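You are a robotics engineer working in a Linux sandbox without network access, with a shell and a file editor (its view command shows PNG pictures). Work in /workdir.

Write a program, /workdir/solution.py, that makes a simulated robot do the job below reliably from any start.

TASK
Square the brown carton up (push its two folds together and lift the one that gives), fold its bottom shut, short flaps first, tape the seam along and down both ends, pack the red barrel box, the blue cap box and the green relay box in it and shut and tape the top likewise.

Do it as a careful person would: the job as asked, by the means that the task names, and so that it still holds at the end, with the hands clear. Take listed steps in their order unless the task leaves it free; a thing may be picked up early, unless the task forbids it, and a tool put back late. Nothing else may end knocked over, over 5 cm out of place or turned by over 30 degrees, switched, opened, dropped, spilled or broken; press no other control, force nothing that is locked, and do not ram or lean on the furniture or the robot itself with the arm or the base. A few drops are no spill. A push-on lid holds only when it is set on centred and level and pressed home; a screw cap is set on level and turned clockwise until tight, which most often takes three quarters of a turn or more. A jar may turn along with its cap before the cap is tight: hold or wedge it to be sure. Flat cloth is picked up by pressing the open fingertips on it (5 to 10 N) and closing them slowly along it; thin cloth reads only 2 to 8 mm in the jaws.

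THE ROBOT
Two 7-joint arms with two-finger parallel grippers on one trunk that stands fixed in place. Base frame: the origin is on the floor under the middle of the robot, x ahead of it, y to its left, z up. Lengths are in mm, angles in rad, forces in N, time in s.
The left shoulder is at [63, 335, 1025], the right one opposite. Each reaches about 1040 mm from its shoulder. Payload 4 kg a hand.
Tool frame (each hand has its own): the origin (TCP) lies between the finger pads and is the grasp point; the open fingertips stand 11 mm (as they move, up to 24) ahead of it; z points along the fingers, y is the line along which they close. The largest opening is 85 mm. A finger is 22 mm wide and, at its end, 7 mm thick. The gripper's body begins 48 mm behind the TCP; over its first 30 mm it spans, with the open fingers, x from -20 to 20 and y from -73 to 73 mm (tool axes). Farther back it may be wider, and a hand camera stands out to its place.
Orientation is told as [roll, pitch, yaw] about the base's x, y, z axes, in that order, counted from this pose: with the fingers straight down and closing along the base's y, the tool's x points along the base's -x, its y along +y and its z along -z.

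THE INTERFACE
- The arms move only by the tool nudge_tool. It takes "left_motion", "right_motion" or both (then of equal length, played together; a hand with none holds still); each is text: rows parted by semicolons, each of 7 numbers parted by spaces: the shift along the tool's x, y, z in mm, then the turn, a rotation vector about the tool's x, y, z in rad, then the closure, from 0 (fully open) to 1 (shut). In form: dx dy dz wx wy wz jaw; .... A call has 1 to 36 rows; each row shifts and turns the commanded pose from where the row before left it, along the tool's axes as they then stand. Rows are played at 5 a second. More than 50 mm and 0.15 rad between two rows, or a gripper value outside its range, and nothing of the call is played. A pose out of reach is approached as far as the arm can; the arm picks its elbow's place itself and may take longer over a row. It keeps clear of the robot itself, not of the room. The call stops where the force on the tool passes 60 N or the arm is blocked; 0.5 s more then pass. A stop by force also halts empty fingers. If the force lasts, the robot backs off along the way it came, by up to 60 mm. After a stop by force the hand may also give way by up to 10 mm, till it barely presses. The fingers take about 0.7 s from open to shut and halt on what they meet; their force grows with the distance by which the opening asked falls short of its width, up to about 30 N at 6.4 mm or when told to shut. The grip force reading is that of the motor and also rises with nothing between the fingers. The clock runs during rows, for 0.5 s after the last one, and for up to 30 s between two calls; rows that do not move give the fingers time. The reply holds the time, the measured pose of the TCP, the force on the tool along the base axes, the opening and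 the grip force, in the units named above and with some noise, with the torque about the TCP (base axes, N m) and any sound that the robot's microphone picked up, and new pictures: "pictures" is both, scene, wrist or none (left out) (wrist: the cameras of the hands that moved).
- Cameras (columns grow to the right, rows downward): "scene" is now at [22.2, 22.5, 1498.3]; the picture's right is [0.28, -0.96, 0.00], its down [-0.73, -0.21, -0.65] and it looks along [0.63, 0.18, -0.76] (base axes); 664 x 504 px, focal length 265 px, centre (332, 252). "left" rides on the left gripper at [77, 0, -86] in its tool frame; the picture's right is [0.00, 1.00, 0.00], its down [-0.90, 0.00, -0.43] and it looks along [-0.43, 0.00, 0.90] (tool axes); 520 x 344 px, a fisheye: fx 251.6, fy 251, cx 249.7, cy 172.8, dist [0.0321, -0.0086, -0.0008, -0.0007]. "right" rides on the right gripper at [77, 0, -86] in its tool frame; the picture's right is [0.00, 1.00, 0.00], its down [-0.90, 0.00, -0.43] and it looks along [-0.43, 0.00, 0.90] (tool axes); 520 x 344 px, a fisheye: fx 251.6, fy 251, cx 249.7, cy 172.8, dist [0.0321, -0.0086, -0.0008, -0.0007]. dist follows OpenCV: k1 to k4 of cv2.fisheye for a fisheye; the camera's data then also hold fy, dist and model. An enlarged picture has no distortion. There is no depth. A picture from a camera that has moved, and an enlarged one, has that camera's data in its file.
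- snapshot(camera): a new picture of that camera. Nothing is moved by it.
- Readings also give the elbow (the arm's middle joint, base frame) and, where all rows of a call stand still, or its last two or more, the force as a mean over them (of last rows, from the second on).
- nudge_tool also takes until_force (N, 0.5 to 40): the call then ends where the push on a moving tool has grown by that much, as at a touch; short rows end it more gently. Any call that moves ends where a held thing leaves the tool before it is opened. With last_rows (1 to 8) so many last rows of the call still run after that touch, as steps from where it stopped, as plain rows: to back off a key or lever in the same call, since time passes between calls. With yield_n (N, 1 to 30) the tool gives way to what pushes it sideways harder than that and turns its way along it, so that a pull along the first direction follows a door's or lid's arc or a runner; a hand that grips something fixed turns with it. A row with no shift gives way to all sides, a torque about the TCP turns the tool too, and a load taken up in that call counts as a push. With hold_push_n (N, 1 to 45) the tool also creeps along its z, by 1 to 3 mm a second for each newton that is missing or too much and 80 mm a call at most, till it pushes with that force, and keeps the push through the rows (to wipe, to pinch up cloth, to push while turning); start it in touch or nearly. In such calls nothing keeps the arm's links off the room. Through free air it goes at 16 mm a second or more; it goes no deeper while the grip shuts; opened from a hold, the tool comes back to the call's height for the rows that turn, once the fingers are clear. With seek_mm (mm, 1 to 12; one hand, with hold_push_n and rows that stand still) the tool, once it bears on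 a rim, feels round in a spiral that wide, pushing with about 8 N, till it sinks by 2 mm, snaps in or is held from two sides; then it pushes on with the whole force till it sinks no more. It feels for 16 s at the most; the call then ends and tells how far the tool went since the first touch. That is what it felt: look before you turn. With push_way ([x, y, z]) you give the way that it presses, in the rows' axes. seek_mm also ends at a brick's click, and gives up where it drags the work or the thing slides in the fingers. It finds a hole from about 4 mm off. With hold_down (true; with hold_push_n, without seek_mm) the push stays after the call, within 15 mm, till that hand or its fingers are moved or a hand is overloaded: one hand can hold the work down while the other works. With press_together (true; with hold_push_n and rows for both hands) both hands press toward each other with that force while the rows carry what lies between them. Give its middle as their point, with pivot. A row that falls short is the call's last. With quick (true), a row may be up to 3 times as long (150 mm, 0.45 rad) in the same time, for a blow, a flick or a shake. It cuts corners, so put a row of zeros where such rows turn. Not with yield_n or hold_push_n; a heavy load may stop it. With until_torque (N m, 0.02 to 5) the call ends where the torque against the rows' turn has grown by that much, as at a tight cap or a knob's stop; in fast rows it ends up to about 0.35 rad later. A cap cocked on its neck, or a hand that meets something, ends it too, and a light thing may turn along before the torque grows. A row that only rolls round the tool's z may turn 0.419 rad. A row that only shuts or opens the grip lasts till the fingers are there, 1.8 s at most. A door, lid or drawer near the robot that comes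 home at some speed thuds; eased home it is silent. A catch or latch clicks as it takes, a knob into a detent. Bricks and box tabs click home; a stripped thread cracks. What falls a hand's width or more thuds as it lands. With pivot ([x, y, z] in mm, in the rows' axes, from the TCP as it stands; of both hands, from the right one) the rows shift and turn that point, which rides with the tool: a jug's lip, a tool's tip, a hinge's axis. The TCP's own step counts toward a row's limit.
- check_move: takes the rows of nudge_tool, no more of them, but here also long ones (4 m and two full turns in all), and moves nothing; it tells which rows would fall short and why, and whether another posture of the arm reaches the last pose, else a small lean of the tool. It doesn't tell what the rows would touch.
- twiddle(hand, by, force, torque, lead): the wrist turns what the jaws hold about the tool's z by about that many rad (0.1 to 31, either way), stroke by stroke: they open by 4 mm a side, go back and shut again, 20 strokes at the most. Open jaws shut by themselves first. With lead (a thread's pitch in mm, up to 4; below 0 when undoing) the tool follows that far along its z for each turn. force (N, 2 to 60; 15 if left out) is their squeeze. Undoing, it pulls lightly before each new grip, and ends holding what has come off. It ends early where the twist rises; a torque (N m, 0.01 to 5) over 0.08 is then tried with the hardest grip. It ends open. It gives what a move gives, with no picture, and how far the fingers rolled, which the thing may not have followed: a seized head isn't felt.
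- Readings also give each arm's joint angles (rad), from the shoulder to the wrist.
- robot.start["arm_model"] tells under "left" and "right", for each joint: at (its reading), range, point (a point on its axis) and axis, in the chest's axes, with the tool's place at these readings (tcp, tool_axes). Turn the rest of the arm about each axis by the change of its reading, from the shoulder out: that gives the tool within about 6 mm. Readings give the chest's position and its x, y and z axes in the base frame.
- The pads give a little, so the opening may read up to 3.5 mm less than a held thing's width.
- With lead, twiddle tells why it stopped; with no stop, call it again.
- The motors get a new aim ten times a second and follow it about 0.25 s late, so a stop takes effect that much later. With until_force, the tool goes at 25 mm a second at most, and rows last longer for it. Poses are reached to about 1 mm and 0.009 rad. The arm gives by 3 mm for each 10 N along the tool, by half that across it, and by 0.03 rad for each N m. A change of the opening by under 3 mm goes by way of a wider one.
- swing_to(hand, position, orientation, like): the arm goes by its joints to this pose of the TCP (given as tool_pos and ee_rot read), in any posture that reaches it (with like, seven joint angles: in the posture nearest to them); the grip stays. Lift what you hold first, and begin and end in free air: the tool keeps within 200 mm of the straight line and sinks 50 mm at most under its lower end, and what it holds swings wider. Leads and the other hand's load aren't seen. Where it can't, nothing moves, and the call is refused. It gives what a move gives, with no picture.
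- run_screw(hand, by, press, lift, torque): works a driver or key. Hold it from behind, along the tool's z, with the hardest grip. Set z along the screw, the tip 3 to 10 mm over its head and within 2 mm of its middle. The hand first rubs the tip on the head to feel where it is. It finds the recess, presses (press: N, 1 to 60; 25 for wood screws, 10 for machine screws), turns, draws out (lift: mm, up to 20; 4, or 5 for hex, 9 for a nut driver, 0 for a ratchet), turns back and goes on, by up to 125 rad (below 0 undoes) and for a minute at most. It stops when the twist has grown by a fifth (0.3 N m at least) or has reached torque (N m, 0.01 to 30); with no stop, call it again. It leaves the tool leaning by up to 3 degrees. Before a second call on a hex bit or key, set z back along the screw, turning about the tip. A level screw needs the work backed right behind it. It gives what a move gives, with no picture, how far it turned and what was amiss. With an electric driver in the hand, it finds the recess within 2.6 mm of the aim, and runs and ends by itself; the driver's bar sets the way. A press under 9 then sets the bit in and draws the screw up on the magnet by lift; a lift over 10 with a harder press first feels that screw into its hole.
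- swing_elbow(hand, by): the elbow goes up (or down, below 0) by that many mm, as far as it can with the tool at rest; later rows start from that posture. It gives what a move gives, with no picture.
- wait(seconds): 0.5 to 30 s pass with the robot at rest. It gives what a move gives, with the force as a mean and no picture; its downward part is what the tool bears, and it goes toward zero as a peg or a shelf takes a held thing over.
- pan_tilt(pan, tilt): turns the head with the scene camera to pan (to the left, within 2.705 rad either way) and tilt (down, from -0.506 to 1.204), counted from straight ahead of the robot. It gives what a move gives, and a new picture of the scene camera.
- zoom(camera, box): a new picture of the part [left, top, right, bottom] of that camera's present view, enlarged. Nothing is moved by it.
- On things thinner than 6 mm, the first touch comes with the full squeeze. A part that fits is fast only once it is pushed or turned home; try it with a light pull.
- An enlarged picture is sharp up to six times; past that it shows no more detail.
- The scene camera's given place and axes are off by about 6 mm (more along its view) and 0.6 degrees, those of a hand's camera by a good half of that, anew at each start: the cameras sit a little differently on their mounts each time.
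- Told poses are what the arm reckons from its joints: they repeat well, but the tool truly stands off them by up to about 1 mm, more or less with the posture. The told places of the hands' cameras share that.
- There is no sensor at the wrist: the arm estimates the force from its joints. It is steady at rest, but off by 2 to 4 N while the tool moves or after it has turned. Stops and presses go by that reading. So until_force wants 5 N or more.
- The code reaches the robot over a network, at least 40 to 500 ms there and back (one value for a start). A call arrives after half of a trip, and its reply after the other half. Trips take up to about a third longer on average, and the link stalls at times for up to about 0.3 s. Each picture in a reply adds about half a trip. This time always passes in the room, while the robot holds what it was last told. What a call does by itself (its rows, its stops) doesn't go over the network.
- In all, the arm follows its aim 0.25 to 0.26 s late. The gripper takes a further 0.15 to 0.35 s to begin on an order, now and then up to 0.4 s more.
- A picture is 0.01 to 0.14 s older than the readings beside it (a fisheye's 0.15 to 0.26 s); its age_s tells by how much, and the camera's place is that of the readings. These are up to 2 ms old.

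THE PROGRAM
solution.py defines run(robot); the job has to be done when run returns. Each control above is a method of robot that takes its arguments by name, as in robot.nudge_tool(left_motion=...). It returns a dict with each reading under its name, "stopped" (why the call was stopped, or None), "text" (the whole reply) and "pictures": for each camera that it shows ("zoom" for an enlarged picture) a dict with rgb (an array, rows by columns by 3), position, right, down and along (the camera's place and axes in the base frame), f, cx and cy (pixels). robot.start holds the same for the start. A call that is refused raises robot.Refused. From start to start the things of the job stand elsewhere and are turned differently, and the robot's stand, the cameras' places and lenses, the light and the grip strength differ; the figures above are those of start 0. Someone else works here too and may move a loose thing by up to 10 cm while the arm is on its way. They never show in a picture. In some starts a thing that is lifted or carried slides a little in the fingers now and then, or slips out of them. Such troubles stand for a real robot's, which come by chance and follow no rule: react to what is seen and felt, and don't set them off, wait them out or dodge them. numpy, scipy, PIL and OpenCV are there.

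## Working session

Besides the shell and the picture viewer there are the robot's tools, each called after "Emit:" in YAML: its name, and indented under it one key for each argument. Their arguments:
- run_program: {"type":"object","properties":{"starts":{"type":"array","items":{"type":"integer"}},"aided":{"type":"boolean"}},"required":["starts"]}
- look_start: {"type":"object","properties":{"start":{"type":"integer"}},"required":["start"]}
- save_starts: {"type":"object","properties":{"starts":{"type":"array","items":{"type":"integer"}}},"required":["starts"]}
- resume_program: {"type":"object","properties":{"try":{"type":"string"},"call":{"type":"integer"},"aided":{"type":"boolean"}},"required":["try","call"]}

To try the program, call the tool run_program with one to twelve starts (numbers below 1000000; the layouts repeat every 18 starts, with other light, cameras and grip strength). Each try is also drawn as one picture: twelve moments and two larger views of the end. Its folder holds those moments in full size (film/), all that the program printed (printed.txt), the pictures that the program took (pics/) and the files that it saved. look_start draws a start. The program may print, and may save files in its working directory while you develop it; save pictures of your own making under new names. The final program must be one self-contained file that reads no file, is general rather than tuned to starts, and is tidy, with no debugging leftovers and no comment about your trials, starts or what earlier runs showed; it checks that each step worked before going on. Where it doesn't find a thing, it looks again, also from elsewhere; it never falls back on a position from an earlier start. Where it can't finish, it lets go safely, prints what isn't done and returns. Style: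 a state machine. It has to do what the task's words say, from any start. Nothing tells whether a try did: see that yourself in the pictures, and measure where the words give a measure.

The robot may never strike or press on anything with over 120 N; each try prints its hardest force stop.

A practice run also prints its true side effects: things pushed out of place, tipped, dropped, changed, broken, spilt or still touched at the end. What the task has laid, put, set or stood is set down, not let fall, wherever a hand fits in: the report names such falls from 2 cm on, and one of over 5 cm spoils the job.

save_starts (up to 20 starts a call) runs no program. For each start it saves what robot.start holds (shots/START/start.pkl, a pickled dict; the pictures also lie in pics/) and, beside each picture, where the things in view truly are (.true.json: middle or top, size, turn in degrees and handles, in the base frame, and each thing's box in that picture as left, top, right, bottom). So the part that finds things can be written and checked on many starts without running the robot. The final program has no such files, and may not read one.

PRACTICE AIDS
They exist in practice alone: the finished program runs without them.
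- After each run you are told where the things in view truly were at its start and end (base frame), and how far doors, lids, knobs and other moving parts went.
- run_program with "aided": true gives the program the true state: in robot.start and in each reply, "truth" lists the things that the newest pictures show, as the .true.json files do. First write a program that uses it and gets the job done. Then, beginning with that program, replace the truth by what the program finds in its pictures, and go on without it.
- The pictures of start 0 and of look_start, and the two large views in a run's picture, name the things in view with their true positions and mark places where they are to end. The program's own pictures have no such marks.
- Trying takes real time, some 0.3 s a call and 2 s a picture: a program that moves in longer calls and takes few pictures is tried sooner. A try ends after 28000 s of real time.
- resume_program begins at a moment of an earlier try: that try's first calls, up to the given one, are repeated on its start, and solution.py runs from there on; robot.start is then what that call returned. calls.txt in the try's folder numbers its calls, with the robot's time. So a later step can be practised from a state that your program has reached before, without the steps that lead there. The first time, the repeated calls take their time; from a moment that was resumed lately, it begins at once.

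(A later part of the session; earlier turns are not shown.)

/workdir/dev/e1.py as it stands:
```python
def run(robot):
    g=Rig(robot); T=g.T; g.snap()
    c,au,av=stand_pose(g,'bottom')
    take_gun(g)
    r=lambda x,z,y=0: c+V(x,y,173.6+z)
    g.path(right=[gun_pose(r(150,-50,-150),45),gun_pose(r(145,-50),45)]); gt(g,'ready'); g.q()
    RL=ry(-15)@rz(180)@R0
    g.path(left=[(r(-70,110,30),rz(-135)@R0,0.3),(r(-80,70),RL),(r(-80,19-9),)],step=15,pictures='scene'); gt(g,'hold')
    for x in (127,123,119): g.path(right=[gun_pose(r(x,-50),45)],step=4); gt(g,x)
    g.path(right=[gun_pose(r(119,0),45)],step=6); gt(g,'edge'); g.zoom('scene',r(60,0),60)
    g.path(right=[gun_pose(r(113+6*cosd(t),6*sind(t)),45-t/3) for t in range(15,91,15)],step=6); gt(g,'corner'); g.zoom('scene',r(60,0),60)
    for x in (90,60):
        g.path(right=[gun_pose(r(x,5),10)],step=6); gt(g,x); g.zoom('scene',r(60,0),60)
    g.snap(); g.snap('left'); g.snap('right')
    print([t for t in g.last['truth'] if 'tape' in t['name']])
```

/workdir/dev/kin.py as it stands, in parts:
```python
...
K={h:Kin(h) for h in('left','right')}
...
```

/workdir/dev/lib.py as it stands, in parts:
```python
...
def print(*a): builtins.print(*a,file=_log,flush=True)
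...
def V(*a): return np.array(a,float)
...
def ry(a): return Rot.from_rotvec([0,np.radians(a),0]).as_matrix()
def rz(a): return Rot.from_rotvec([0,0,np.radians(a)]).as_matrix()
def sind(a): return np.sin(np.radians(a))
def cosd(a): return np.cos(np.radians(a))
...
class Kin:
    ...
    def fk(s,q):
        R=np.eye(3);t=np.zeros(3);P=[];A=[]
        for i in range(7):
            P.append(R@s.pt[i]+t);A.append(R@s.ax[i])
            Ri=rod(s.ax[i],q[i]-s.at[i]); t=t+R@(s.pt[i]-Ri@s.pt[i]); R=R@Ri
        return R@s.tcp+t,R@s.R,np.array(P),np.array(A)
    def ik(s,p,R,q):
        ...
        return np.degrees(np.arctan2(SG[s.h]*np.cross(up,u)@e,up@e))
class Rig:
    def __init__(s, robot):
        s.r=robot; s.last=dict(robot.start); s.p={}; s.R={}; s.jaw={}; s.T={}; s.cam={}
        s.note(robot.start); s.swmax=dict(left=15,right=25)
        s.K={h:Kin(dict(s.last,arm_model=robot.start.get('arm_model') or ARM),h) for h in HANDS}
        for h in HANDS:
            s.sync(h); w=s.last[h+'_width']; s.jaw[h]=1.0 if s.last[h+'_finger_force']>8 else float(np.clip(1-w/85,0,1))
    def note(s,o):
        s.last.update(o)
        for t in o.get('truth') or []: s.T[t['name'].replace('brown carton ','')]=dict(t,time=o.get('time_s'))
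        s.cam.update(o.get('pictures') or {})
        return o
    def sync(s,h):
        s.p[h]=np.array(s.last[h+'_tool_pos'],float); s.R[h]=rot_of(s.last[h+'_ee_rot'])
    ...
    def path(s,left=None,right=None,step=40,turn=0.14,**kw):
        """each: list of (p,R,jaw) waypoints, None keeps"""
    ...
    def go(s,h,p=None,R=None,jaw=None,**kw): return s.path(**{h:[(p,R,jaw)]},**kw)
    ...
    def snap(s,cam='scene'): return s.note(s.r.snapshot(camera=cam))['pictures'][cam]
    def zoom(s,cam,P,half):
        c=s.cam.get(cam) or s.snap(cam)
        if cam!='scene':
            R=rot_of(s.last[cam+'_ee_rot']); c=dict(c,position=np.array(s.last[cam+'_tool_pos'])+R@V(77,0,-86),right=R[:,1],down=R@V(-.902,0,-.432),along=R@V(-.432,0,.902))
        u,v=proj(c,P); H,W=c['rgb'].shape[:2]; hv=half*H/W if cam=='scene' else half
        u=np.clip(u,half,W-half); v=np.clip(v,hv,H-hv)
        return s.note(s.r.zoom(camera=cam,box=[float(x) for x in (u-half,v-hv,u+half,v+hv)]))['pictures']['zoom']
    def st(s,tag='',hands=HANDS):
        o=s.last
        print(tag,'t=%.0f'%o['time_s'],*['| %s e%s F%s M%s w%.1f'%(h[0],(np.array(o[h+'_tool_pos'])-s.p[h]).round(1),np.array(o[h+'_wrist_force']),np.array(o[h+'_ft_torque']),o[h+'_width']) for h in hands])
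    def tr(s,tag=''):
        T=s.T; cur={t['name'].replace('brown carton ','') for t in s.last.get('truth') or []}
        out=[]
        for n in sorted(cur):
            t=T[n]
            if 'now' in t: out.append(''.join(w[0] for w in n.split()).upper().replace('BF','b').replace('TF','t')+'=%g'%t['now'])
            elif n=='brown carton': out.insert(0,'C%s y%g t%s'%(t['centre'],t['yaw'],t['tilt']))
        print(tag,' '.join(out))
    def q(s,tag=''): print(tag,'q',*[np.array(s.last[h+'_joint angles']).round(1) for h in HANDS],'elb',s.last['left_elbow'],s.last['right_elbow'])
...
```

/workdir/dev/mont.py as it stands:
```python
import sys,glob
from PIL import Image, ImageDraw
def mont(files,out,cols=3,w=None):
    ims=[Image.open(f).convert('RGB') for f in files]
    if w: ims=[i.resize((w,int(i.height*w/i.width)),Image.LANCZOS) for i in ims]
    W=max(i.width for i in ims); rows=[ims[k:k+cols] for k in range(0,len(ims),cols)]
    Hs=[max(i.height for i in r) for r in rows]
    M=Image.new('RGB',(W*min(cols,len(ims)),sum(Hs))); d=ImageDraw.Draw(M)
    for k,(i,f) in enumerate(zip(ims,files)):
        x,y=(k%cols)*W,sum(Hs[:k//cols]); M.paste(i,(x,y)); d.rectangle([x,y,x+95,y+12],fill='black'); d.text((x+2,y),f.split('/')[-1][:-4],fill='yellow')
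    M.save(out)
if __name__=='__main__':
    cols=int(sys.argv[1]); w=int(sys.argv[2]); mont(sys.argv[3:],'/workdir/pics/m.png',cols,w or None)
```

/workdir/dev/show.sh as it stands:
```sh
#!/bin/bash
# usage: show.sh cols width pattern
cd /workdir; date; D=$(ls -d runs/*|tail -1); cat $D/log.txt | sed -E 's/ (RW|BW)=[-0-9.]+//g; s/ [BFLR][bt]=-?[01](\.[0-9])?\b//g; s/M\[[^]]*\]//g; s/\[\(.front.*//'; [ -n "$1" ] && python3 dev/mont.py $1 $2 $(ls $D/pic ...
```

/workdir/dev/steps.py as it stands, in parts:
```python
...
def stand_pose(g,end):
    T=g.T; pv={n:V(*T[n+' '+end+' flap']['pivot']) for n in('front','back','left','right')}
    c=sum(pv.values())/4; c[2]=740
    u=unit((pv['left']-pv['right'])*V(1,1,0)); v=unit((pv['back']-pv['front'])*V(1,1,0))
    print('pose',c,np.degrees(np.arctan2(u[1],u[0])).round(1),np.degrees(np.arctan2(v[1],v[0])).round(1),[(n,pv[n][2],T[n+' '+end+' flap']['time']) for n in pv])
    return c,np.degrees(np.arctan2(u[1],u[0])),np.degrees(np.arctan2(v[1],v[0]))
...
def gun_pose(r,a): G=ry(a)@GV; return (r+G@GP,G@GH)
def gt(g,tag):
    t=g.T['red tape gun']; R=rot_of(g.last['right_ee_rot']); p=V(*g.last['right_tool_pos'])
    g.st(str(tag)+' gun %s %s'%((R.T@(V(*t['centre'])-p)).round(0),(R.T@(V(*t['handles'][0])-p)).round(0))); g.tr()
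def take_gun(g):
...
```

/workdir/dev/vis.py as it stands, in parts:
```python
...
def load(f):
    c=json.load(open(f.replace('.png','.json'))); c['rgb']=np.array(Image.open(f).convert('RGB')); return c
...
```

View /workdir/pics/m.png

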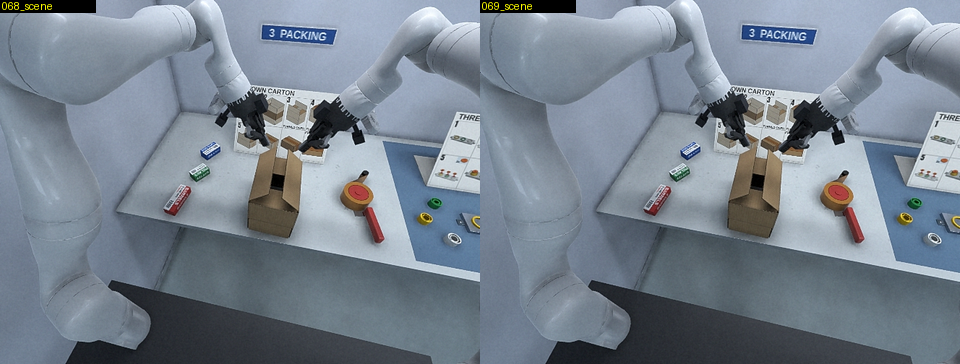

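```bash
cd /workdir; cat > dev/fake.py <<'E'
"""kinematic stand-in: python3 dev/fake.py RUN CALL  (runs solution.py from that saved state)"""
import sys,os,pickle,glob,numpy as np
sys.path.insert(0,'/workdir/dev')
from kin import K,Rot
R0=np.diag([-1.,1,-1])
class Fake:
    class Refused(Exception): pass
    def __init__(s,st,ns): s.o=dict(st); s.ns=ns; s.q={h:np.array(st[h+'_joint angles']) for h in K}; s.P={h:(np.array(st[h+'_tool_pos']),Rot.from_euler('xyz',st[h+'_ee_rot']).as_matrix()@R0) for h in K}; s.n=0; s.ymax=0; s.gap=999; s.start=s.out()
    def out(s):
        s.n+=1
        for h in K:
            s.o[h+'_tool_pos']=list(s.P[h][0]); s.o[h+'_ee_rot']=list(Rot.from_matrix(s.P[h][1]@R0).as_euler('xyz')); s.o[h+'_joint angles']=list(s.q[h]); s.o[h+'_elbow']=[round(x) for x in K[h].fk(s.q[h])[2][3]]
        c=dict(rgb=np.zeros((504,664,3),np.uint8),position=[22,22,1498],right=[0,-1,0],down=[-.76,0,-.65],along=[.65,0,-.76],f=265,cx=332,cy=252)
        return dict(s.o,stopped=None,text='time_s',time_s=0,pictures={k:c for k in('scene','zoom','left','right')})
    def check(s):
        L={h:K[h].fk(s.q[h]) for h in K}; s.ymax=max(s.ymax,L['left'][2][3:,1].max())
        pts={h:np.vstack([np.linspace(L[h][2][3],L[h][2][5],8),np.linspace(L[h][2][5],L[h][0]-70*L[h][1][:,2],8)]) for h in K}
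        s.gap=min(s.gap,np.linalg.norm(pts['left'][:,None]-pts['right'],axis=2).min())
    def nudge_tool(s,**kw):
        rows={h:[np.array(r.split(),float) for r in kw[h+'_motion'].split(';')] for h in K if h+'_motion' in kw}
        for i in range(len(list(rows.values())[0])):
            for h in rows:
                r=rows[h][i]; p,R=s.P[h]; assert np.linalg.norm(r[:3])<=50 and np.linalg.norm(r[3:6])<=.15
                s.P[h]=p+R@r[:3],R@Rot.from_rotvec(r[3:6]).as_matrix(); s.q[h],e=K[h].ik(*s.P[h],s.q[h])
            s.check()
        return s.out()
    def swing_to(s,hand,position,orientation,like=None):
        s.P[hand]=np.array(position),Rot.from_euler('xyz',orientation).as_matrix()@R0; s.q[hand],e=K[hand].ik(*s.P[hand],like or s.q[hand]); assert e<.01,'swing'; s.check(); return s.out()
    def swing_elbow(s,hand,by):
        s.q[hand],e=K[hand].ik(*s.P[hand],s.ns['posture'](hand,*s.P[hand],5,int(s.q[hand][5]<0))); return s.out()
    def __getattr__(s,n): return lambda **kw: s.out()
if __name__=='__main__':
    d=glob.glob('/workdir/runs/%03d*'%int(sys.argv[1]))[0]; H=pickle.load(open(d+'/states.pkl','rb')); N=len(open(d+'/calls.txt').read().strip().split('\n'))
    N=int(open(d+'/calls.txt').read().strip().split('\n')[-1].split()[0]); st=H[max(0,len(H)-1-(N-int(sys.argv[2])))]
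    os.chdir('/tmp'); ns={}; exec(compile(open('/workdir/solution.py').read(),'/workdir/solution.py','exec'),ns); f=Fake(st,ns)
    try: ns['run'](f)
    except Exception: print(open('/tmp/log.txt').read()[-400:]); raise
    print('ok calls',f.n,'left ymax',round(f.ymax),'arm gap',round(f.gap))
E
python3 - <<'E'
s=open('dev/lib.py').read()
s=s.replace("""        s.cam.update(o.get('pictures') or {})
""","""        s.cam.update(o.get('pictures') or {})
        STATES.append(dict({k:v for k,v in s.last.items() if k!='pictures'},truth=list(s.T.values()))); pickle.dump(STATES,open('states.pkl','wb'))
""").replace("class Rig:","STATES=[]\nclass Rig:").replace("s.T={};","s.T={'red tape gun':dict(name='red tape gun',centre=[609,-331,769],handles=[[0,0,0]])};")
open('dev/lib.py','w').write(s)
s=open('dev/e1.py').read().replace("    take_gun(g)","    g.go('left',c+V(-70,130,300),rz(-135)@R0,0.3); take_gun(g)"); open('dev/e1.py','w').write(s)
E
cat dev/lib.py dev/steps.py dev/e1.py > solution.py
```

```text
(no output)
```

Emit:
resume_program:
  try: "019_start2"
  call: 47
  aided: true

```text
start 2: the program crashed; ended at 163 s after 6 calls; force stops 0; side effects: w gun is still touched; picture: runs/021_start2/film.png
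truly, at the start (base frame, mm): brown carton middle [609.0, 67.0, 742.0], turned -90.0 degrees; red barrel box middle [492.0, 369.0, 755.0], turned 170.0 degrees; brown carton inside top [566.0, 67.0, 818.0], turned -90.0 degrees; blue cap box middle [788.0, 323.0, 758.0], turned -32.0 degrees; green relay box middle [647.0, 330.0, 756.0], turned 145.0 degrees; brown carton back bottom flap middle [521.0, -83.0, 751.0], turned to 0.0 degrees (shut 90.0, open 0.0); brown carton back wall middle [607.0, -83.0, 751.0], turned to 178.0 degrees (shut 90.0, open 0.0); brown carton back top flap middle [694.0, -84.0, 751.0], turned to 0.0 degrees (shut 90.0, open 0.0); brown carton front bottom flap middle [522.0, 67.0, 742.0], turned to 0.0 degrees (shut 90.0, open 0.0); brown carton left bottom flap middle [526.0, 102.0, 748.0], turned to 0.0 degrees (shut 90.0, open 0.0); brown carton left wall middle [609.0, 102.0, 748.0], turned to 2.0 degrees (shut 90.0, open 0.0); brown carton front top flap middle [695.0, 66.0, 742.0], turned to 0.0 degrees (shut 90.0, open 0.0); brown carton left top flap middle [691.0, 101.0, 748.0], turned to 0.0 degrees (shut 90.0, open 0.0); red tape gun middle [609.0, -331.0, 769.0], turned 10.0 degrees; leaflet middle [919.0, 10.0, 873.0], turned -90.0 degrees
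truly, at the end (base frame, mm): brown carton middle [541.0, 76.0, 864.0], turned 179.0 degrees; red barrel box middle [492.0, 369.0, 755.0], turned 170.0 degrees; brown carton inside top [540.0, -1.0, 906.0], turned 179.0 degrees; blue cap box middle [788.0, 323.0, 758.0], turned -32.0 degrees; green relay box middle [647.0, 330.0, 756.0], turned 145.0 degrees; red tape gun middle [651.0, -269.0, 936.0], turned 96.0 degrees; brown carton front bottom flap middle [541.0, 47.0, 937.0], turned to 49.3 degrees (shut 90.0, open 0.0); brown carton right bottom flap middle [463.0, -1.0, 905.0], turned to 95.0 degrees (shut 90.0, open 0.0); brown carton back bottom flap middle [533.0, -49.0, 937.0], turned to 48.7 degrees (shut 90.0, open 0.0); brown carton right wall middle [425.0, 0.0, 864.0], turned to 87.4 degrees (shut 90.0, open 0.0); brown carton left bottom flap middle [611.0, 0.0, 904.0], turned to 95.6 degrees (shut 90.0, open 0.0); brown carton back wall middle [533.0, -77.0, 864.0], turned to 92.6 degrees (shut 90.0, open 0.0); brown carton front top flap middle [541.0, 76.0, 778.0], turned to 0.7 degrees (shut 90.0, open 0.0); brown carton right top flap middle [425.0, 1.0, 782.0], turned to 0.0 degrees (shut 90.0, open 0.0); brown carton back top flap middle [533.0, -77.0, 778.0], turned to 0.9 degrees (shut 90.0, open 0.0); brown carton left top flap middle [649.0, -2.0, 782.0], turned to 0.0 degrees (shut 90.0, open 0.0)
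truly, parts that move: brown carton back bottom flap turns from 90 (shut) to 0 (open) degrees: 0 at the start, 0 to 48.7 on the way, 48.7 at the end; brown carton back wall turns from 90 (shut) to 0 (open) degrees: 178 at the start, 92.6 to 178 on the way, 92.6 at the end; brown carton back top flap turns from 90 (shut) to 0 (open) degrees: 0 at the start, 0 to 0.9 on the way, 0.9 at the end; brown carton front bottom flap turns from 90 (shut) to 0 (open) degrees: 0 at the start, 0 to 49.3 on the way, 49.3 at the end; brown carton left bottom flap turns from 90 (shut) to 0 (open) degrees: 0 at the start, 0 to 95.6 on the way, 95.6 at the end; brown carton left wall turns from 90 (shut) to 0 (open) degrees: 2 at the start, 2 to 2 on the way, 2 at the end; brown carton front top flap turns from 90 (shut) to 0 (open) degrees: 0 at the start, 0 to 0.7 on the way, 0.7 at the end; brown carton left top flap turns from 90 (shut) to 0 (open) degrees: 0 at the start, 0 to 0 on the way, 0 at the end
Traceback (most recent call last):
  File "solution.py", line 246, in run
    g.path(right=[gun_pose(r(150,-50,-150),45),gun_pose(r(145,-50),45)]); gt(g,'ready'); g.q()
    ~~~~~~^^^^^^^^^^^^^^^^^^^^^^^^^^^^^^^^^^^^^^^^^^^^^^^^^^^^^^^^^^^^^^
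  File "solution.py", line 108, in path
    if err>0.02: print('UNREACHABLE',h,k,n,q,dense[h][k][0]); raise RuntimeError('reach')
                                                              ^^^^^^^^^^^^^^^^^^^^^^^^^^^
RuntimeError: reach
```

```bash
cd /workdir; dev/show.sh 3 480 "" 7
```

```text
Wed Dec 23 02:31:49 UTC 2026
pose [537.   -0.5 740. ] -0.8 -93.0 
swing right [-0.04  0.49 -0.    1.28 -0.    1.37  0.22] [-0.04  0.49  0.03  1.28 -0.02  1.37  0.24] [259.0, -343.9, 1394.9]
up gun [ 47. -17.   5.] [-46.  -0.   1.] t=163 | l e[ 0.9 -0.1  0. ] F[3.7 2.4 1.4]  w59.2 | r e[ 0.3 -0.5 -0.5] F[-2.9 -0.3 -4.9]  w22.0
 C[541.0, 76.0, 864.0] y179 t90 Bb=48.7 Fb=49.3 Lb=95.6 Rb=95
UNREACHABLE right 4 11 [-0.22  1.72 -0.19  0.03 -1.39  1.81 -2.17] [ 783.34 -188.64  975.64]
```

View /workdir/pics/m.png

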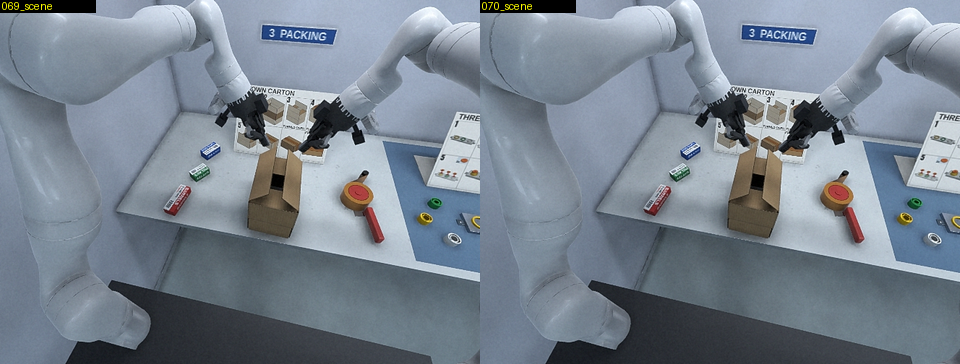

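```bash
cd /workdir; tail -1 runs/021_start2/calls.txt; cat > dev/e1.py <<'E'
def run(robot):
    g=Rig(robot); T=g.T; g.snap()
    c,au,av=stand_pose(g,'bottom')
    r=lambda x,z,y=0: c+V(x,y,173.6+z)
    g.path(right=[gun_pose(r(143,-50,-150),10),gun_pose(r(140,-50),10),gun_pose(r(133,-50),20)]); gt(g,'ready'); g.q()
    RL=ry(-15)@rz(180)@R0
    g.path(left=[(r(-80,70),RL,0.3),(r(-80,19-9),)],step=15,pictures='scene'); gt(g,'hold')
    for x in (127,123,119): g.path(right=[gun_pose(r(x,-50),20)],step=4); gt(g,x)
    g.path(right=[gun_pose(r(119,0),20)],step=6); gt(g,'edge'); g.zoom('left',r(100,0),60)
    g.path(right=[gun_pose(r(113+6*cosd(t),6*sind(t)),20-t/9) for t in range(15,91,15)],step=6); gt(g,'corner'); g.zoom('scene',r(60,0),60)
    for x in (90,60):
        g.path(right=[gun_pose(r(x,5),10)],step=6); gt(g,x); g.zoom('scene',r(60,0),60)
    g.snap(); g.snap('left'); g.snap('right')
    print([t for t in g.last['truth'] if 'tape' in t['name']])
E
cat dev/lib.py dev/steps.py dev/e1.py > solution.py; python3 dev/fake.py 21 53
```

```text
53 162.8 s nudge_tool
ok calls 18 left ymax 251 arm gap 255
```

Emit:
resume_program:
  try: "021_start2"
  call: 53
  aided: true

```text
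start 2: the program ran to its end; ended at 186 s after 19 calls; force stops 0; side effects: w carton back bottom is still touched; w carton front bottom is still touched; picture: runs/022_start2/film.png
truly, at the start (base frame, mm): brown carton middle [609.0, 67.0, 742.0], turned -90.0 degrees; red barrel box middle [492.0, 369.0, 755.0], turned 170.0 degrees; brown carton inside top [566.0, 67.0, 818.0], turned -90.0 degrees; blue cap box middle [788.0, 323.0, 758.0], turned -32.0 degrees; green relay box middle [647.0, 330.0, 756.0], turned 145.0 degrees; brown carton back bottom flap middle [521.0, -83.0, 751.0], turned to 0.0 degrees (shut 90.0, open 0.0); brown carton back wall middle [607.0, -83.0, 751.0], turned to 178.0 degrees (shut 90.0, open 0.0); brown carton back top flap middle [694.0, -84.0, 751.0], turned to 0.0 degrees (shut 90.0, open 0.0); brown carton front bottom flap middle [522.0, 67.0, 742.0], turned to 0.0 degrees (shut 90.0, open 0.0); brown carton left bottom flap middle [526.0, 102.0, 748.0], turned to 0.0 degrees (shut 90.0, open 0.0); brown carton left wall middle [609.0, 102.0, 748.0], turned to 2.0 degrees (shut 90.0, open 0.0); brown carton front top flap middle [695.0, 66.0, 742.0], turned to 0.0 degrees (shut 90.0, open 0.0); brown carton left top flap middle [691.0, 101.0, 748.0], turned to 0.0 degrees (shut 90.0, open 0.0); red tape gun middle [609.0, -331.0, 769.0], turned 10.0 degrees; leaflet middle [919.0, 10.0, 873.0], turned -90.0 degrees
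truly, at the end (base frame, mm): brown carton middle [541.0, 76.0, 864.0], turned 179.0 degrees; red barrel box middle [492.0, 369.0, 755.0], turned 170.0 degrees; brown carton inside top [540.0, -1.0, 906.0], turned 179.0 degrees; blue cap box middle [788.0, 323.0, 758.0], turned -32.0 degrees; green relay box middle [647.0, 330.0, 756.0], turned 145.0 degrees; brown carton right bottom flap middle [463.0, -2.0, 905.0], turned to 95.0 degrees (shut 90.0, open 0.0); brown carton right wall middle [425.0, 0.0, 864.0], turned to 87.4 degrees (shut 90.0, open 0.0); brown carton back bottom flap middle [534.0, -40.0, 912.0], turned to 90.4 degrees (shut 90.0, open 0.0); brown carton front bottom flap middle [541.0, 38.0, 912.0], turned to 90.4 degrees (shut 90.0, open 0.0); brown carton back wall middle [533.0, -78.0, 864.0], turned to 92.6 degrees (shut 90.0, open 0.0); brown carton right top flap middle [425.0, 0.0, 781.0], turned to 0.0 degrees (shut 90.0, open 0.0); brown carton left bottom flap middle [611.0, 0.0, 904.0], turned to 95.6 degrees (shut 90.0, open 0.0); brown carton left wall middle [649.0, -2.0, 864.0], turned to 87.4 degrees (shut 90.0, open 0.0); leaflet middle [919.0, 10.0, 873.0], turned -90.0 degrees; red tape gun middle [700.0, -259.0, 767.0], turned 179.0 degrees
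truly, parts that move: brown carton back bottom flap turns from 90 (shut) to 0 (open) degrees: 0 at the start, 0 to 90.4 on the way, 90.4 at the end; brown carton back wall turns from 90 (shut) to 0 (open) degrees: 178 at the start, 92.6 to 178 on the way, 92.6 at the end; brown carton back top flap turns from 90 (shut) to 0 (open) degrees: 0 at the start, 0 to 1.2 on the way, 1.2 at the end; brown carton front bottom flap turns from 90 (shut) to 0 (open) degrees: 0 at the start, 0 to 90.4 on the way, 90.4 at the end; brown carton left bottom flap turns from 90 (shut) to 0 (open) degrees: 0 at the start, 0 to 95.6 on the way, 95.6 at the end; brown carton left wall turns from 90 (shut) to 0 (open) degrees: 2 at the start, 2 to 87.4 on the way, 87.4 at the end; brown carton front top flap turns from 90 (shut) to 0 (open) degrees: 0 at the start, 0 to 0.7 on the way, 0.6 at the end; brown carton left top flap turns from 90 (shut) to 0 (open) degrees: 0 at the start, 0 to 0 on the way, 0 at the end
```

```bash
cd /workdir; dev/show.sh 3 480 "" 7
```

```text
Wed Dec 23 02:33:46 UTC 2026
pose [537.   -0.5 740. ] -0.8 -93.0 
  STOP stopped in row 9 (right hand): the held thing left the tool; the comma
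ready gun [ 126.   76. -261.] [  44.  124. -265.] t=168 | l e[-0.3 -0.2  0.4] F[2.9 2.1 1.4]  w59.2 | r e[ 1.5 -3.9 -0. ] F[-2.2 -2.  -0.5]  w0.0
 C[541.0, 76.0, 864.0] y179 t90 Bb=48.7 Fb=49.3 Lb=95.6 Rb=95
 q [ 0.6  0.4  0.2  1.4 -0.1  1.3 -1.2] [-0.1  1.3 -0.3  0.6 -1.3  1.5 -1.6] elb [185.8, 251.0, 1418.9] [468.0, -357.9, 1123.9]
hold gun [ 268.  -28. -251.] [ 242. -117. -269.] t=171 | l e[ 0.8 -1.8  9. ] F[ 0.6  2.9 18.9]  w62.3 | r e[ 1.1 -3.8 -0.5] F[-4.1 -0.8 -1.1]  w0.0
 C[541.0, 76.0, 864.0] y179 t90 Bb=90.4 Fb=90.4 Rb=95
127 gun [ 266.  -33. -251.] [ 239. -123. -269.] t=172 | l e[ 0.9 -1.8  9. ] F[ 0.9  3.  19.6]  w62.9 | r e[ 1.9 -4.1 -0.7] F[-2.  -0.8  1.2]  w0.0
 C[541.0, 76.0, 864.0] y179 t90 Bb=90.4 Fb=90.4 Rb=95
123 gun [ 265.  -37. -250.] [ 238. -126. -268.] t=173 | l e[ 0.9 -1.8  9. ] F[ 0.8  2.9 19.3]  w62.9 | r e[ 2.3 -4.5 -0.4] F[-2.4 -0.3  0.1]  w0.0
 C[541.0, 76.0, 864.0] y179 t90 Bb=90.4 Fb=90.4 Rb=95
119 gun [ 264.  -41. -251.] [ 238. -130. -269.] t=174 | l e[ 0.9 -1.8  9. ] F[ 0.8  2.8 19.3]  w62.9 | r e[ 1.8 -3.8  0.1] F[-2.8 -1.8  0.1]  w0.0
 C[541.0, 76.0, 864.0] y179 t90 Bb=90.4 Fb=90.4 Rb=95
edge gun [ 310.  -58. -251.] [ 284. -147. -269.] t=177 | l e[ 0.9 -1.8  9. ] F[ 0.7  2.2 19. ]  w62.9 | r e[ 1.5 -3.6 -0.5] F[-2.4 -1.  -0.8]  w0.0
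 C[541.0, 76.0, 864.0] y179 t90 Bb=90.4 Fb=90.4 Rb=95
corner gun [ 329.  -43. -251.] [ 319. -136. -269.] t=181 | l e[ 0.9 -1.8  9. ] F[ 0.8  1.9 19.3]  w62.9 | r e[ 1.5 -3.7 -0.4] F[-3.5 -0.7 -0.9]  w0.0
 C[541.0, 76.0, 864.0] y179 t90 Bb=90.4 Fb=90.4 Lb=95.6 LW=87.4 Rb=95
90 gun [ 323.  -66. -251.] [ 313. -159. -269.] t=183 | l e[ 0.9 -1.8  9. ] F[ 1.   2.3 19.5]  w62.9 | r e[ 1.1 -3.  -0.7] F[-3.2 -0.6 -0.4]  w0.0
 C[541.0, 76.0, 864.0] y179 t90 Bb=90.4 Fb=90.4 Lb=95.6 LW=87.4 Rb=95
60 gun [ 319.  -94. -251.] [ 308. -187. -269.] t=185 | l e[ 0.9 -1.8  9. ] F[ 1.6  2.2 18.9]  w62.9 | r e[ 2.2 -2.9 -0.3] F[-4.4 -0.3  0.4]  w0.0
 C[541.0, 76.0, 864.0] y179 t90 Bb=90.4 Fb=90.4 Lb=95.6 LW=87.4 Rb=95
[{'name': 'red tape gun', 'centre': [700.0, -259.0, 767.0], 'size': [307.0, 125.0, 58.0], 'yaw': 179.0, 'tilt': 176, 'foot_top_z': [727.0, 808.0], 'handles': [[793.0, -278.0, 761.0]]}]
```

View /workdir/pics/m.png

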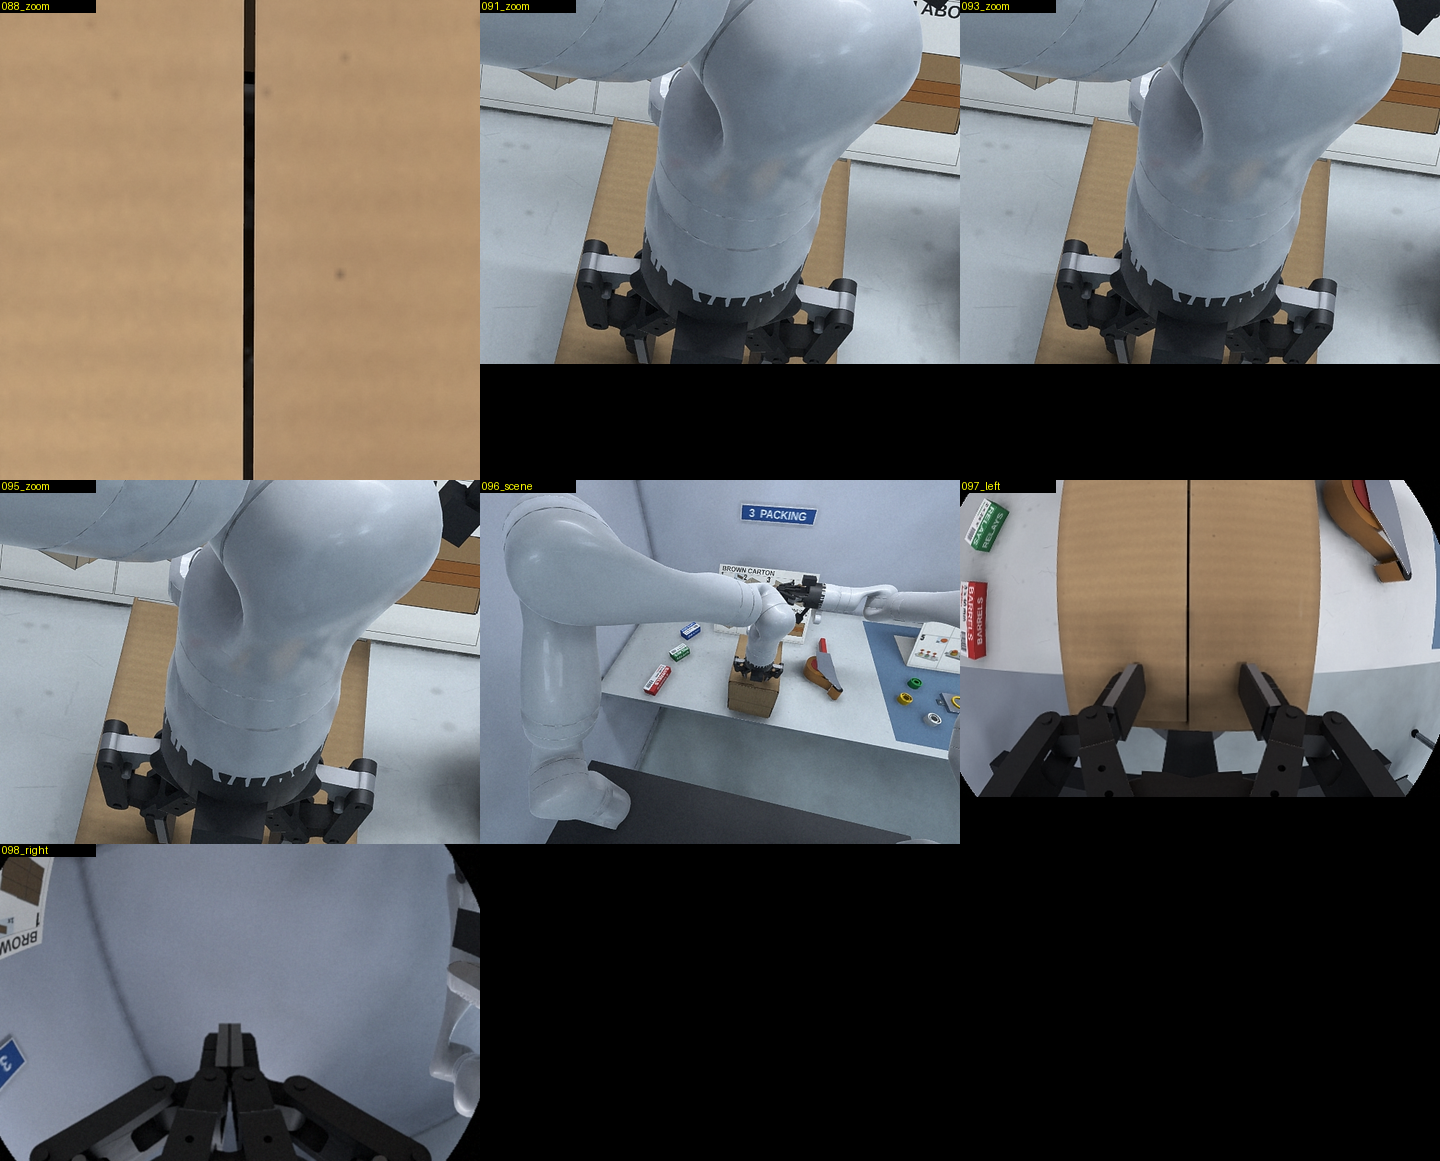

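```bash
cd /workdir; cat runs/022_start2/printed.txt | head; python3 - <<'E'
s=open('dev/e1.py').read()
s=s.replace("""    g.path(right=[gun_pose(r(143,-50,-150),10),gun_pose(r(140,-50),10),gun_pose(r(133,-50),20)]); gt(g,'ready'); g.q()
""","""    print(g.jaw,g.last['right_finger_force'])
    for w in [gun_pose(r(90,-95,-230),3),gun_pose(r(115,-70,-190),6),gun_pose(r(143,-50,-150),10),gun_pose(r(140,-50),10),gun_pose(r(133,-50),20)]:
        g.path(right=[w],step=15); gt(g,'ready %s'%g.last['right_finger_force']); assert g.last['right_width']>10
""").replace("g.zoom('left',r(100,0),60)","").replace("RL=ry(-15)@rz(180)@R0","RL=ry(-30)@rz(180)@R0").replace("r(-80,19-9)","r(-85,19-5)").replace("g.zoom('scene',r(60,0),60)","g.snap('left')").replace("g.snap(); g.snap('left'); g.snap('right')","g.snap()")
open('dev/e1.py','w').write(s)
s=open('dev/steps.py').read().replace("""(R.T@(V(*t['handles'][0])-p)).round(0))); g.tr()""","""(R.T@(V(*t['handles'][0])-p)).round(0))+' C%s B%s F%s'%(g.T['brown carton']['centre'],g.T['back bottom flap']['now'],g.T['front bottom flap']['now']))"""); open('dev/steps.py','w').write(s)
E
cat dev/lib.py dev/steps.py dev/e1.py > solution.py; python3 dev/fake.py 21 53
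```

```text
ok calls 19 left ymax 251 arm gap 279
```

Emit:
resume_program:
  try: "021_start2"
  call: 53
  aided: true

```text
start 2: the program ran to its end; ended at 190 s after 18 calls; force stops 0; side effects: w carton back bottom is still touched; w carton front bottom is still touched; w gun is still touched; picture: runs/023_start2/film.png
truly, at the start (base frame, mm): brown carton middle [609.0, 67.0, 742.0], turned -90.0 degrees; red barrel box middle [492.0, 369.0, 755.0], turned 170.0 degrees; brown carton inside top [566.0, 67.0, 818.0], turned -90.0 degrees; blue cap box middle [788.0, 323.0, 758.0], turned -32.0 degrees; green relay box middle [647.0, 330.0, 756.0], turned 145.0 degrees; brown carton back bottom flap middle [521.0, -83.0, 751.0], turned to 0.0 degrees (shut 90.0, open 0.0); brown carton back wall middle [607.0, -83.0, 751.0], turned to 178.0 degrees (shut 90.0, open 0.0); brown carton back top flap middle [694.0, -84.0, 751.0], turned to 0.0 degrees (shut 90.0, open 0.0); brown carton front bottom flap middle [522.0, 67.0, 742.0], turned to 0.0 degrees (shut 90.0, open 0.0); brown carton left bottom flap middle [526.0, 102.0, 748.0], turned to 0.0 degrees (shut 90.0, open 0.0); brown carton left wall middle [609.0, 102.0, 748.0], turned to 2.0 degrees (shut 90.0, open 0.0); brown carton front top flap middle [695.0, 66.0, 742.0], turned to 0.0 degrees (shut 90.0, open 0.0); brown carton left top flap middle [691.0, 101.0, 748.0], turned to 0.0 degrees (shut 90.0, open 0.0); red tape gun middle [609.0, -331.0, 769.0], turned 10.0 degrees; leaflet middle [919.0, 10.0, 873.0], turned -90.0 degrees
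truly, at the end (base frame, mm): brown carton middle [536.0, 76.0, 865.0], turned 180.0 degrees; red barrel box middle [492.0, 369.0, 755.0], turned 170.0 degrees; brown carton inside top [535.0, -1.0, 907.0], turned 180.0 degrees; blue cap box middle [788.0, 323.0, 758.0], turned -32.0 degrees; green relay box middle [647.0, 330.0, 756.0], turned 145.0 degrees; brown carton right bottom flap middle [458.0, -2.0, 905.0], turned to 95.0 degrees (shut 90.0, open 0.0); red tape gun middle [687.0, -1.0, 1054.0], turned 15.0 degrees; brown carton right wall middle [421.0, 0.0, 864.0], turned to 87.4 degrees (shut 90.0, open 0.0); brown carton back bottom flap middle [528.0, -39.0, 913.0], turned to 90.0 degrees (shut 90.0, open 0.0); brown carton front bottom flap middle [535.0, 38.0, 913.0], turned to 90.4 degrees (shut 90.0, open 0.0); brown carton back wall middle [529.0, -78.0, 865.0], turned to 92.6 degrees (shut 90.0, open 0.0); brown carton right top flap middle [422.0, 0.0, 781.0], turned to 0.0 degrees (shut 90.0, open 0.0); brown carton left bottom flap middle [606.0, 0.0, 907.0], turned to 95.6 degrees (shut 90.0, open 0.0); brown carton left wall middle [644.0, -2.0, 867.0], turned to 87.4 degrees (shut 90.0, open 0.0); brown carton left top flap middle [645.0, -2.0, 784.0], turned to 0.0 degrees (shut 90.0, open 0.0); leaflet middle [919.0, 10.0, 873.0], turned -90.0 degrees
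truly, parts that move: brown carton back bottom flap turns from 90 (shut) to 0 (open) degrees: 0 at the start, 0 to 90 on the way, 90 at the end; brown carton back wall turns from 90 (shut) to 0 (open) degrees: 178 at the start, 92.6 to 178 on the way, 92.6 at the end; brown carton back top flap turns from 90 (shut) to 0 (open) degrees: 0 at the start, 0 to 1.4 on the way, 1.4 at the end; brown carton front bottom flap turns from 90 (shut) to 0 (open) degrees: 0 at the start, 0 to 90.4 on the way, 90.4 at the end; brown carton left bottom flap turns from 90 (shut) to 0 (open) degrees: 0 at the start, 0 to 95.6 on the way, 95.6 at the end; brown carton left wall turns from 90 (shut) to 0 (open) degrees: 2 at the start, 2 to 87.4 on the way, 87.4 at the end; brown carton front top flap turns from 90 (shut) to 0 (open) degrees: 0 at the start, 0 to 0.7 on the way, 0.5 at the end; brown carton left top flap turns from 90 (shut) to 0 (open) degrees: 0 at the start, 0 to 0 on the way, 0 at the end
```

```bash
cd /workdir; dev/show.sh 2 520 "" 4
```

```text
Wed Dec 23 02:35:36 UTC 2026
pose [537.   -0.5 740. ] -0.8 -93.0 
{'left': 0.3035294117647058, 'right': 1.0} 24.2
ready 23.9 gun [ 47. -17.   5.] [-46.   0.   1.] C[541.0, 76.0, 864.0] B48.7 F49.3 t=165 | l e[ 0.  -0.1  0. ] F[3.2 2.  1. ]  w59.2 | r e[-0.4  1.3 -0.2] F[-3.5 -1.7 -4.5]  w22.0
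ready 24.4 gun [ 48. -17.   5.] [-46.   0.   1.] C[541.0, 76.0, 864.0] B48.7 F49.3 t=166 | l e[-0.1  0.   0. ] F[2.7 2.2 0.8]  w59.2 | r e[-0.4  1.4 -0.2] F[-4.9 -0.6 -5.3]  w22.0
ready 23.7 gun [ 48. -18.   6.] [-46.  -1.   1.] C[541.0, 76.0, 864.0] B48.7 F49.3 t=168 | l e[0.  0.1 0. ] F[2.3 1.8 0.3]  w59.2 | r e[-1.2  1.9  0.5] F[-3.7 -0.1 -3.6]  w22.0
ready 23.2 gun [ 47. -17.   5.] [-46.  -0.   1.] C[541.0, 76.0, 864.0] B48.7 F49.3 t=171 | l e[-0.1  0.   0. ] F[2.3 2.  0.5]  w59.2 | r e[-1.6  1.2  0.3] F[-3.6 -0.9 -4.9]  w22.0
ready 23.2 gun [ 48. -17.   6.] [-46.  -1.   1.] C[541.0, 76.0, 864.0] B48.7 F49.3 t=172 | l e[0.  0.1 0. ] F[2.1 1.8 1.2]  w59.2 | r e[-1.8  0.7  1.6] F[-2.9 -1.2 -2.5]  w22.0
hold gun [ 48. -18.   5.] [-46.   0.   1.] C[540.0, 76.0, 865.0] B89.4 F90.4 t=176 | l e[ 1.4 -1.5  7. ] F[ 4.6 -0.7 14.1]  w60.8 | r e[-2.1  1.5  0.4] F[-2.7 -1.  -4.3]  w22.0
127 gun [ 47. -17.   5.] [-46.  -1.   1.] C[540.0, 76.0, 865.0] B89.5 F90.4 t=177 | l e[ 1.1 -1.5  7. ] F[ 4.6 -1.2 13.4]  w60.8 | r e[-1.6  1.4  0.8] F[-1.7 -0.7 -3.3]  w22.0
123 gun [ 48. -18.   6.] [-46.  -0.   1.] C[539.0, 76.0, 866.0] B89.7 F90.4 t=178 | l e[ 0.4 -1.5  7.2] F[ 3.5 -0.7 13.7]  w61.1 | r e[-1.   0.1  1.8] F[-1.2 -1.6 -3.5]  w22.0
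119 gun [ 47. -18.   6.] [-45.   1.   0.] C[539.0, 76.0, 866.0] B89.8 F90.4 t=179 | l e[-0.1 -1.5  7.2] F[ 3.1 -0.8 13.8]  w61.1 | r e[-0.6  1.   0.5] F[ 0.3 -2.2 -3.5]  w22.0
edge gun [ 47. -18.   6.] [-46.   0.   0.] C[538.0, 76.0, 866.0] B89.9 F90.4 t=182 | l e[-0.4 -1.6  7.1] F[ 2.5 -0.7 14. ]  w61.7 | r e[-1.1  1.1 -0.9] F[ 0.4 -2.8 -5. ]  w22.0
  ! ['heard: rip, rip']
corner gun [ 47. -19.   5.] [-46.   1.   1.] C[539.0, 76.0, 865.0] B90.0 F90.4 t=185 | l e[ 1.3 -1.3  7. ] F[ 5.8  0.5 11.4]  w60.8 | r e[-0.9  0.3  4. ] F[-1.4 -0.5 -0.7]  w22.3
90 gun [ 46. -23.   5.] [-45.   5.   1.] C[538.0, 76.0, 864.0] B90.0 F90.4 t=187 | l e[ 0.2 -1.6  6.7] F[ 5.7  0.3 11.4]  w61.1 | r e[0.6 0.2 8.4] F[ 3.2 -1.2  4.8]  w24.5
  ! ['heard: rip']
60 gun [ 41. -31.   5.] [-44.  13.   0.] C[536.0, 76.0, 865.0] B90.0 F90.4 t=189 | l e[-1.8 -1.9  6.7] F[ 1.2  1.4 13.3]  w62.0 | r e[ 0.6 -0.9  1.2] F[ 2.2 -1.5 -5.4]  w29.1
[{'name': 'red tape gun', 'centre': [687.0, -1.0, 1054.0], 'size': [307.0, 125.0, 58.0], 'yaw': 15.0, 'tilt': 92, 'foot_top_z': [892.0, 1216.0], 'handles': [[657.0, -5.0, 1144.0]]}]
```

View /workdir/pics/m.png

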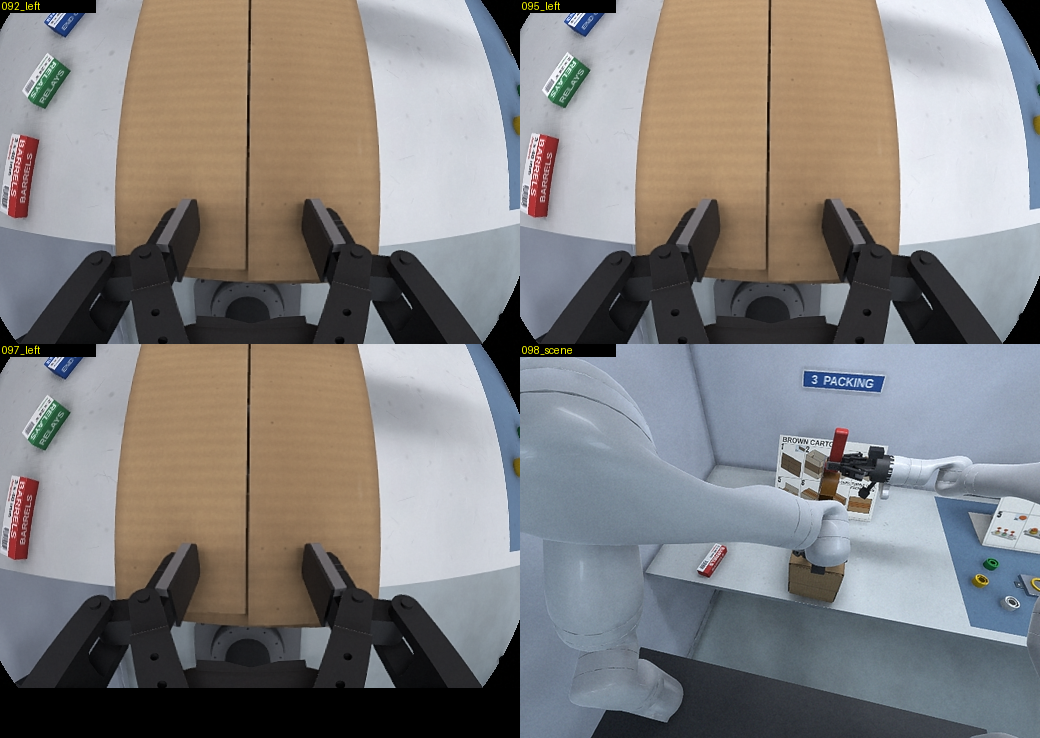

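```bash
cd /workdir
ls runs/023_start2/film; python3 -c "
from PIL import Image
import glob
for f in sorted(glob.glob('runs/023_start2/film/*'))[-3:]+['runs/023_start2/film.png']: print(f,Image.open(f).size)"
```

```text
00_155s.png
01_163s.png
02_163s.png
03_172s.png
04_172s.png
05_176s.png
06_176s.png
07_187s.png
08_187s.png
09_189s.png
10_189s.png
11_190s.png
runs/023_start2/film/09_189s.png (640, 400)
runs/023_start2/film/10_189s.png (640, 400)
runs/023_start2/film/11_190s.png (640, 400)
runs/023_start2/film.png (1280, 1000)
```

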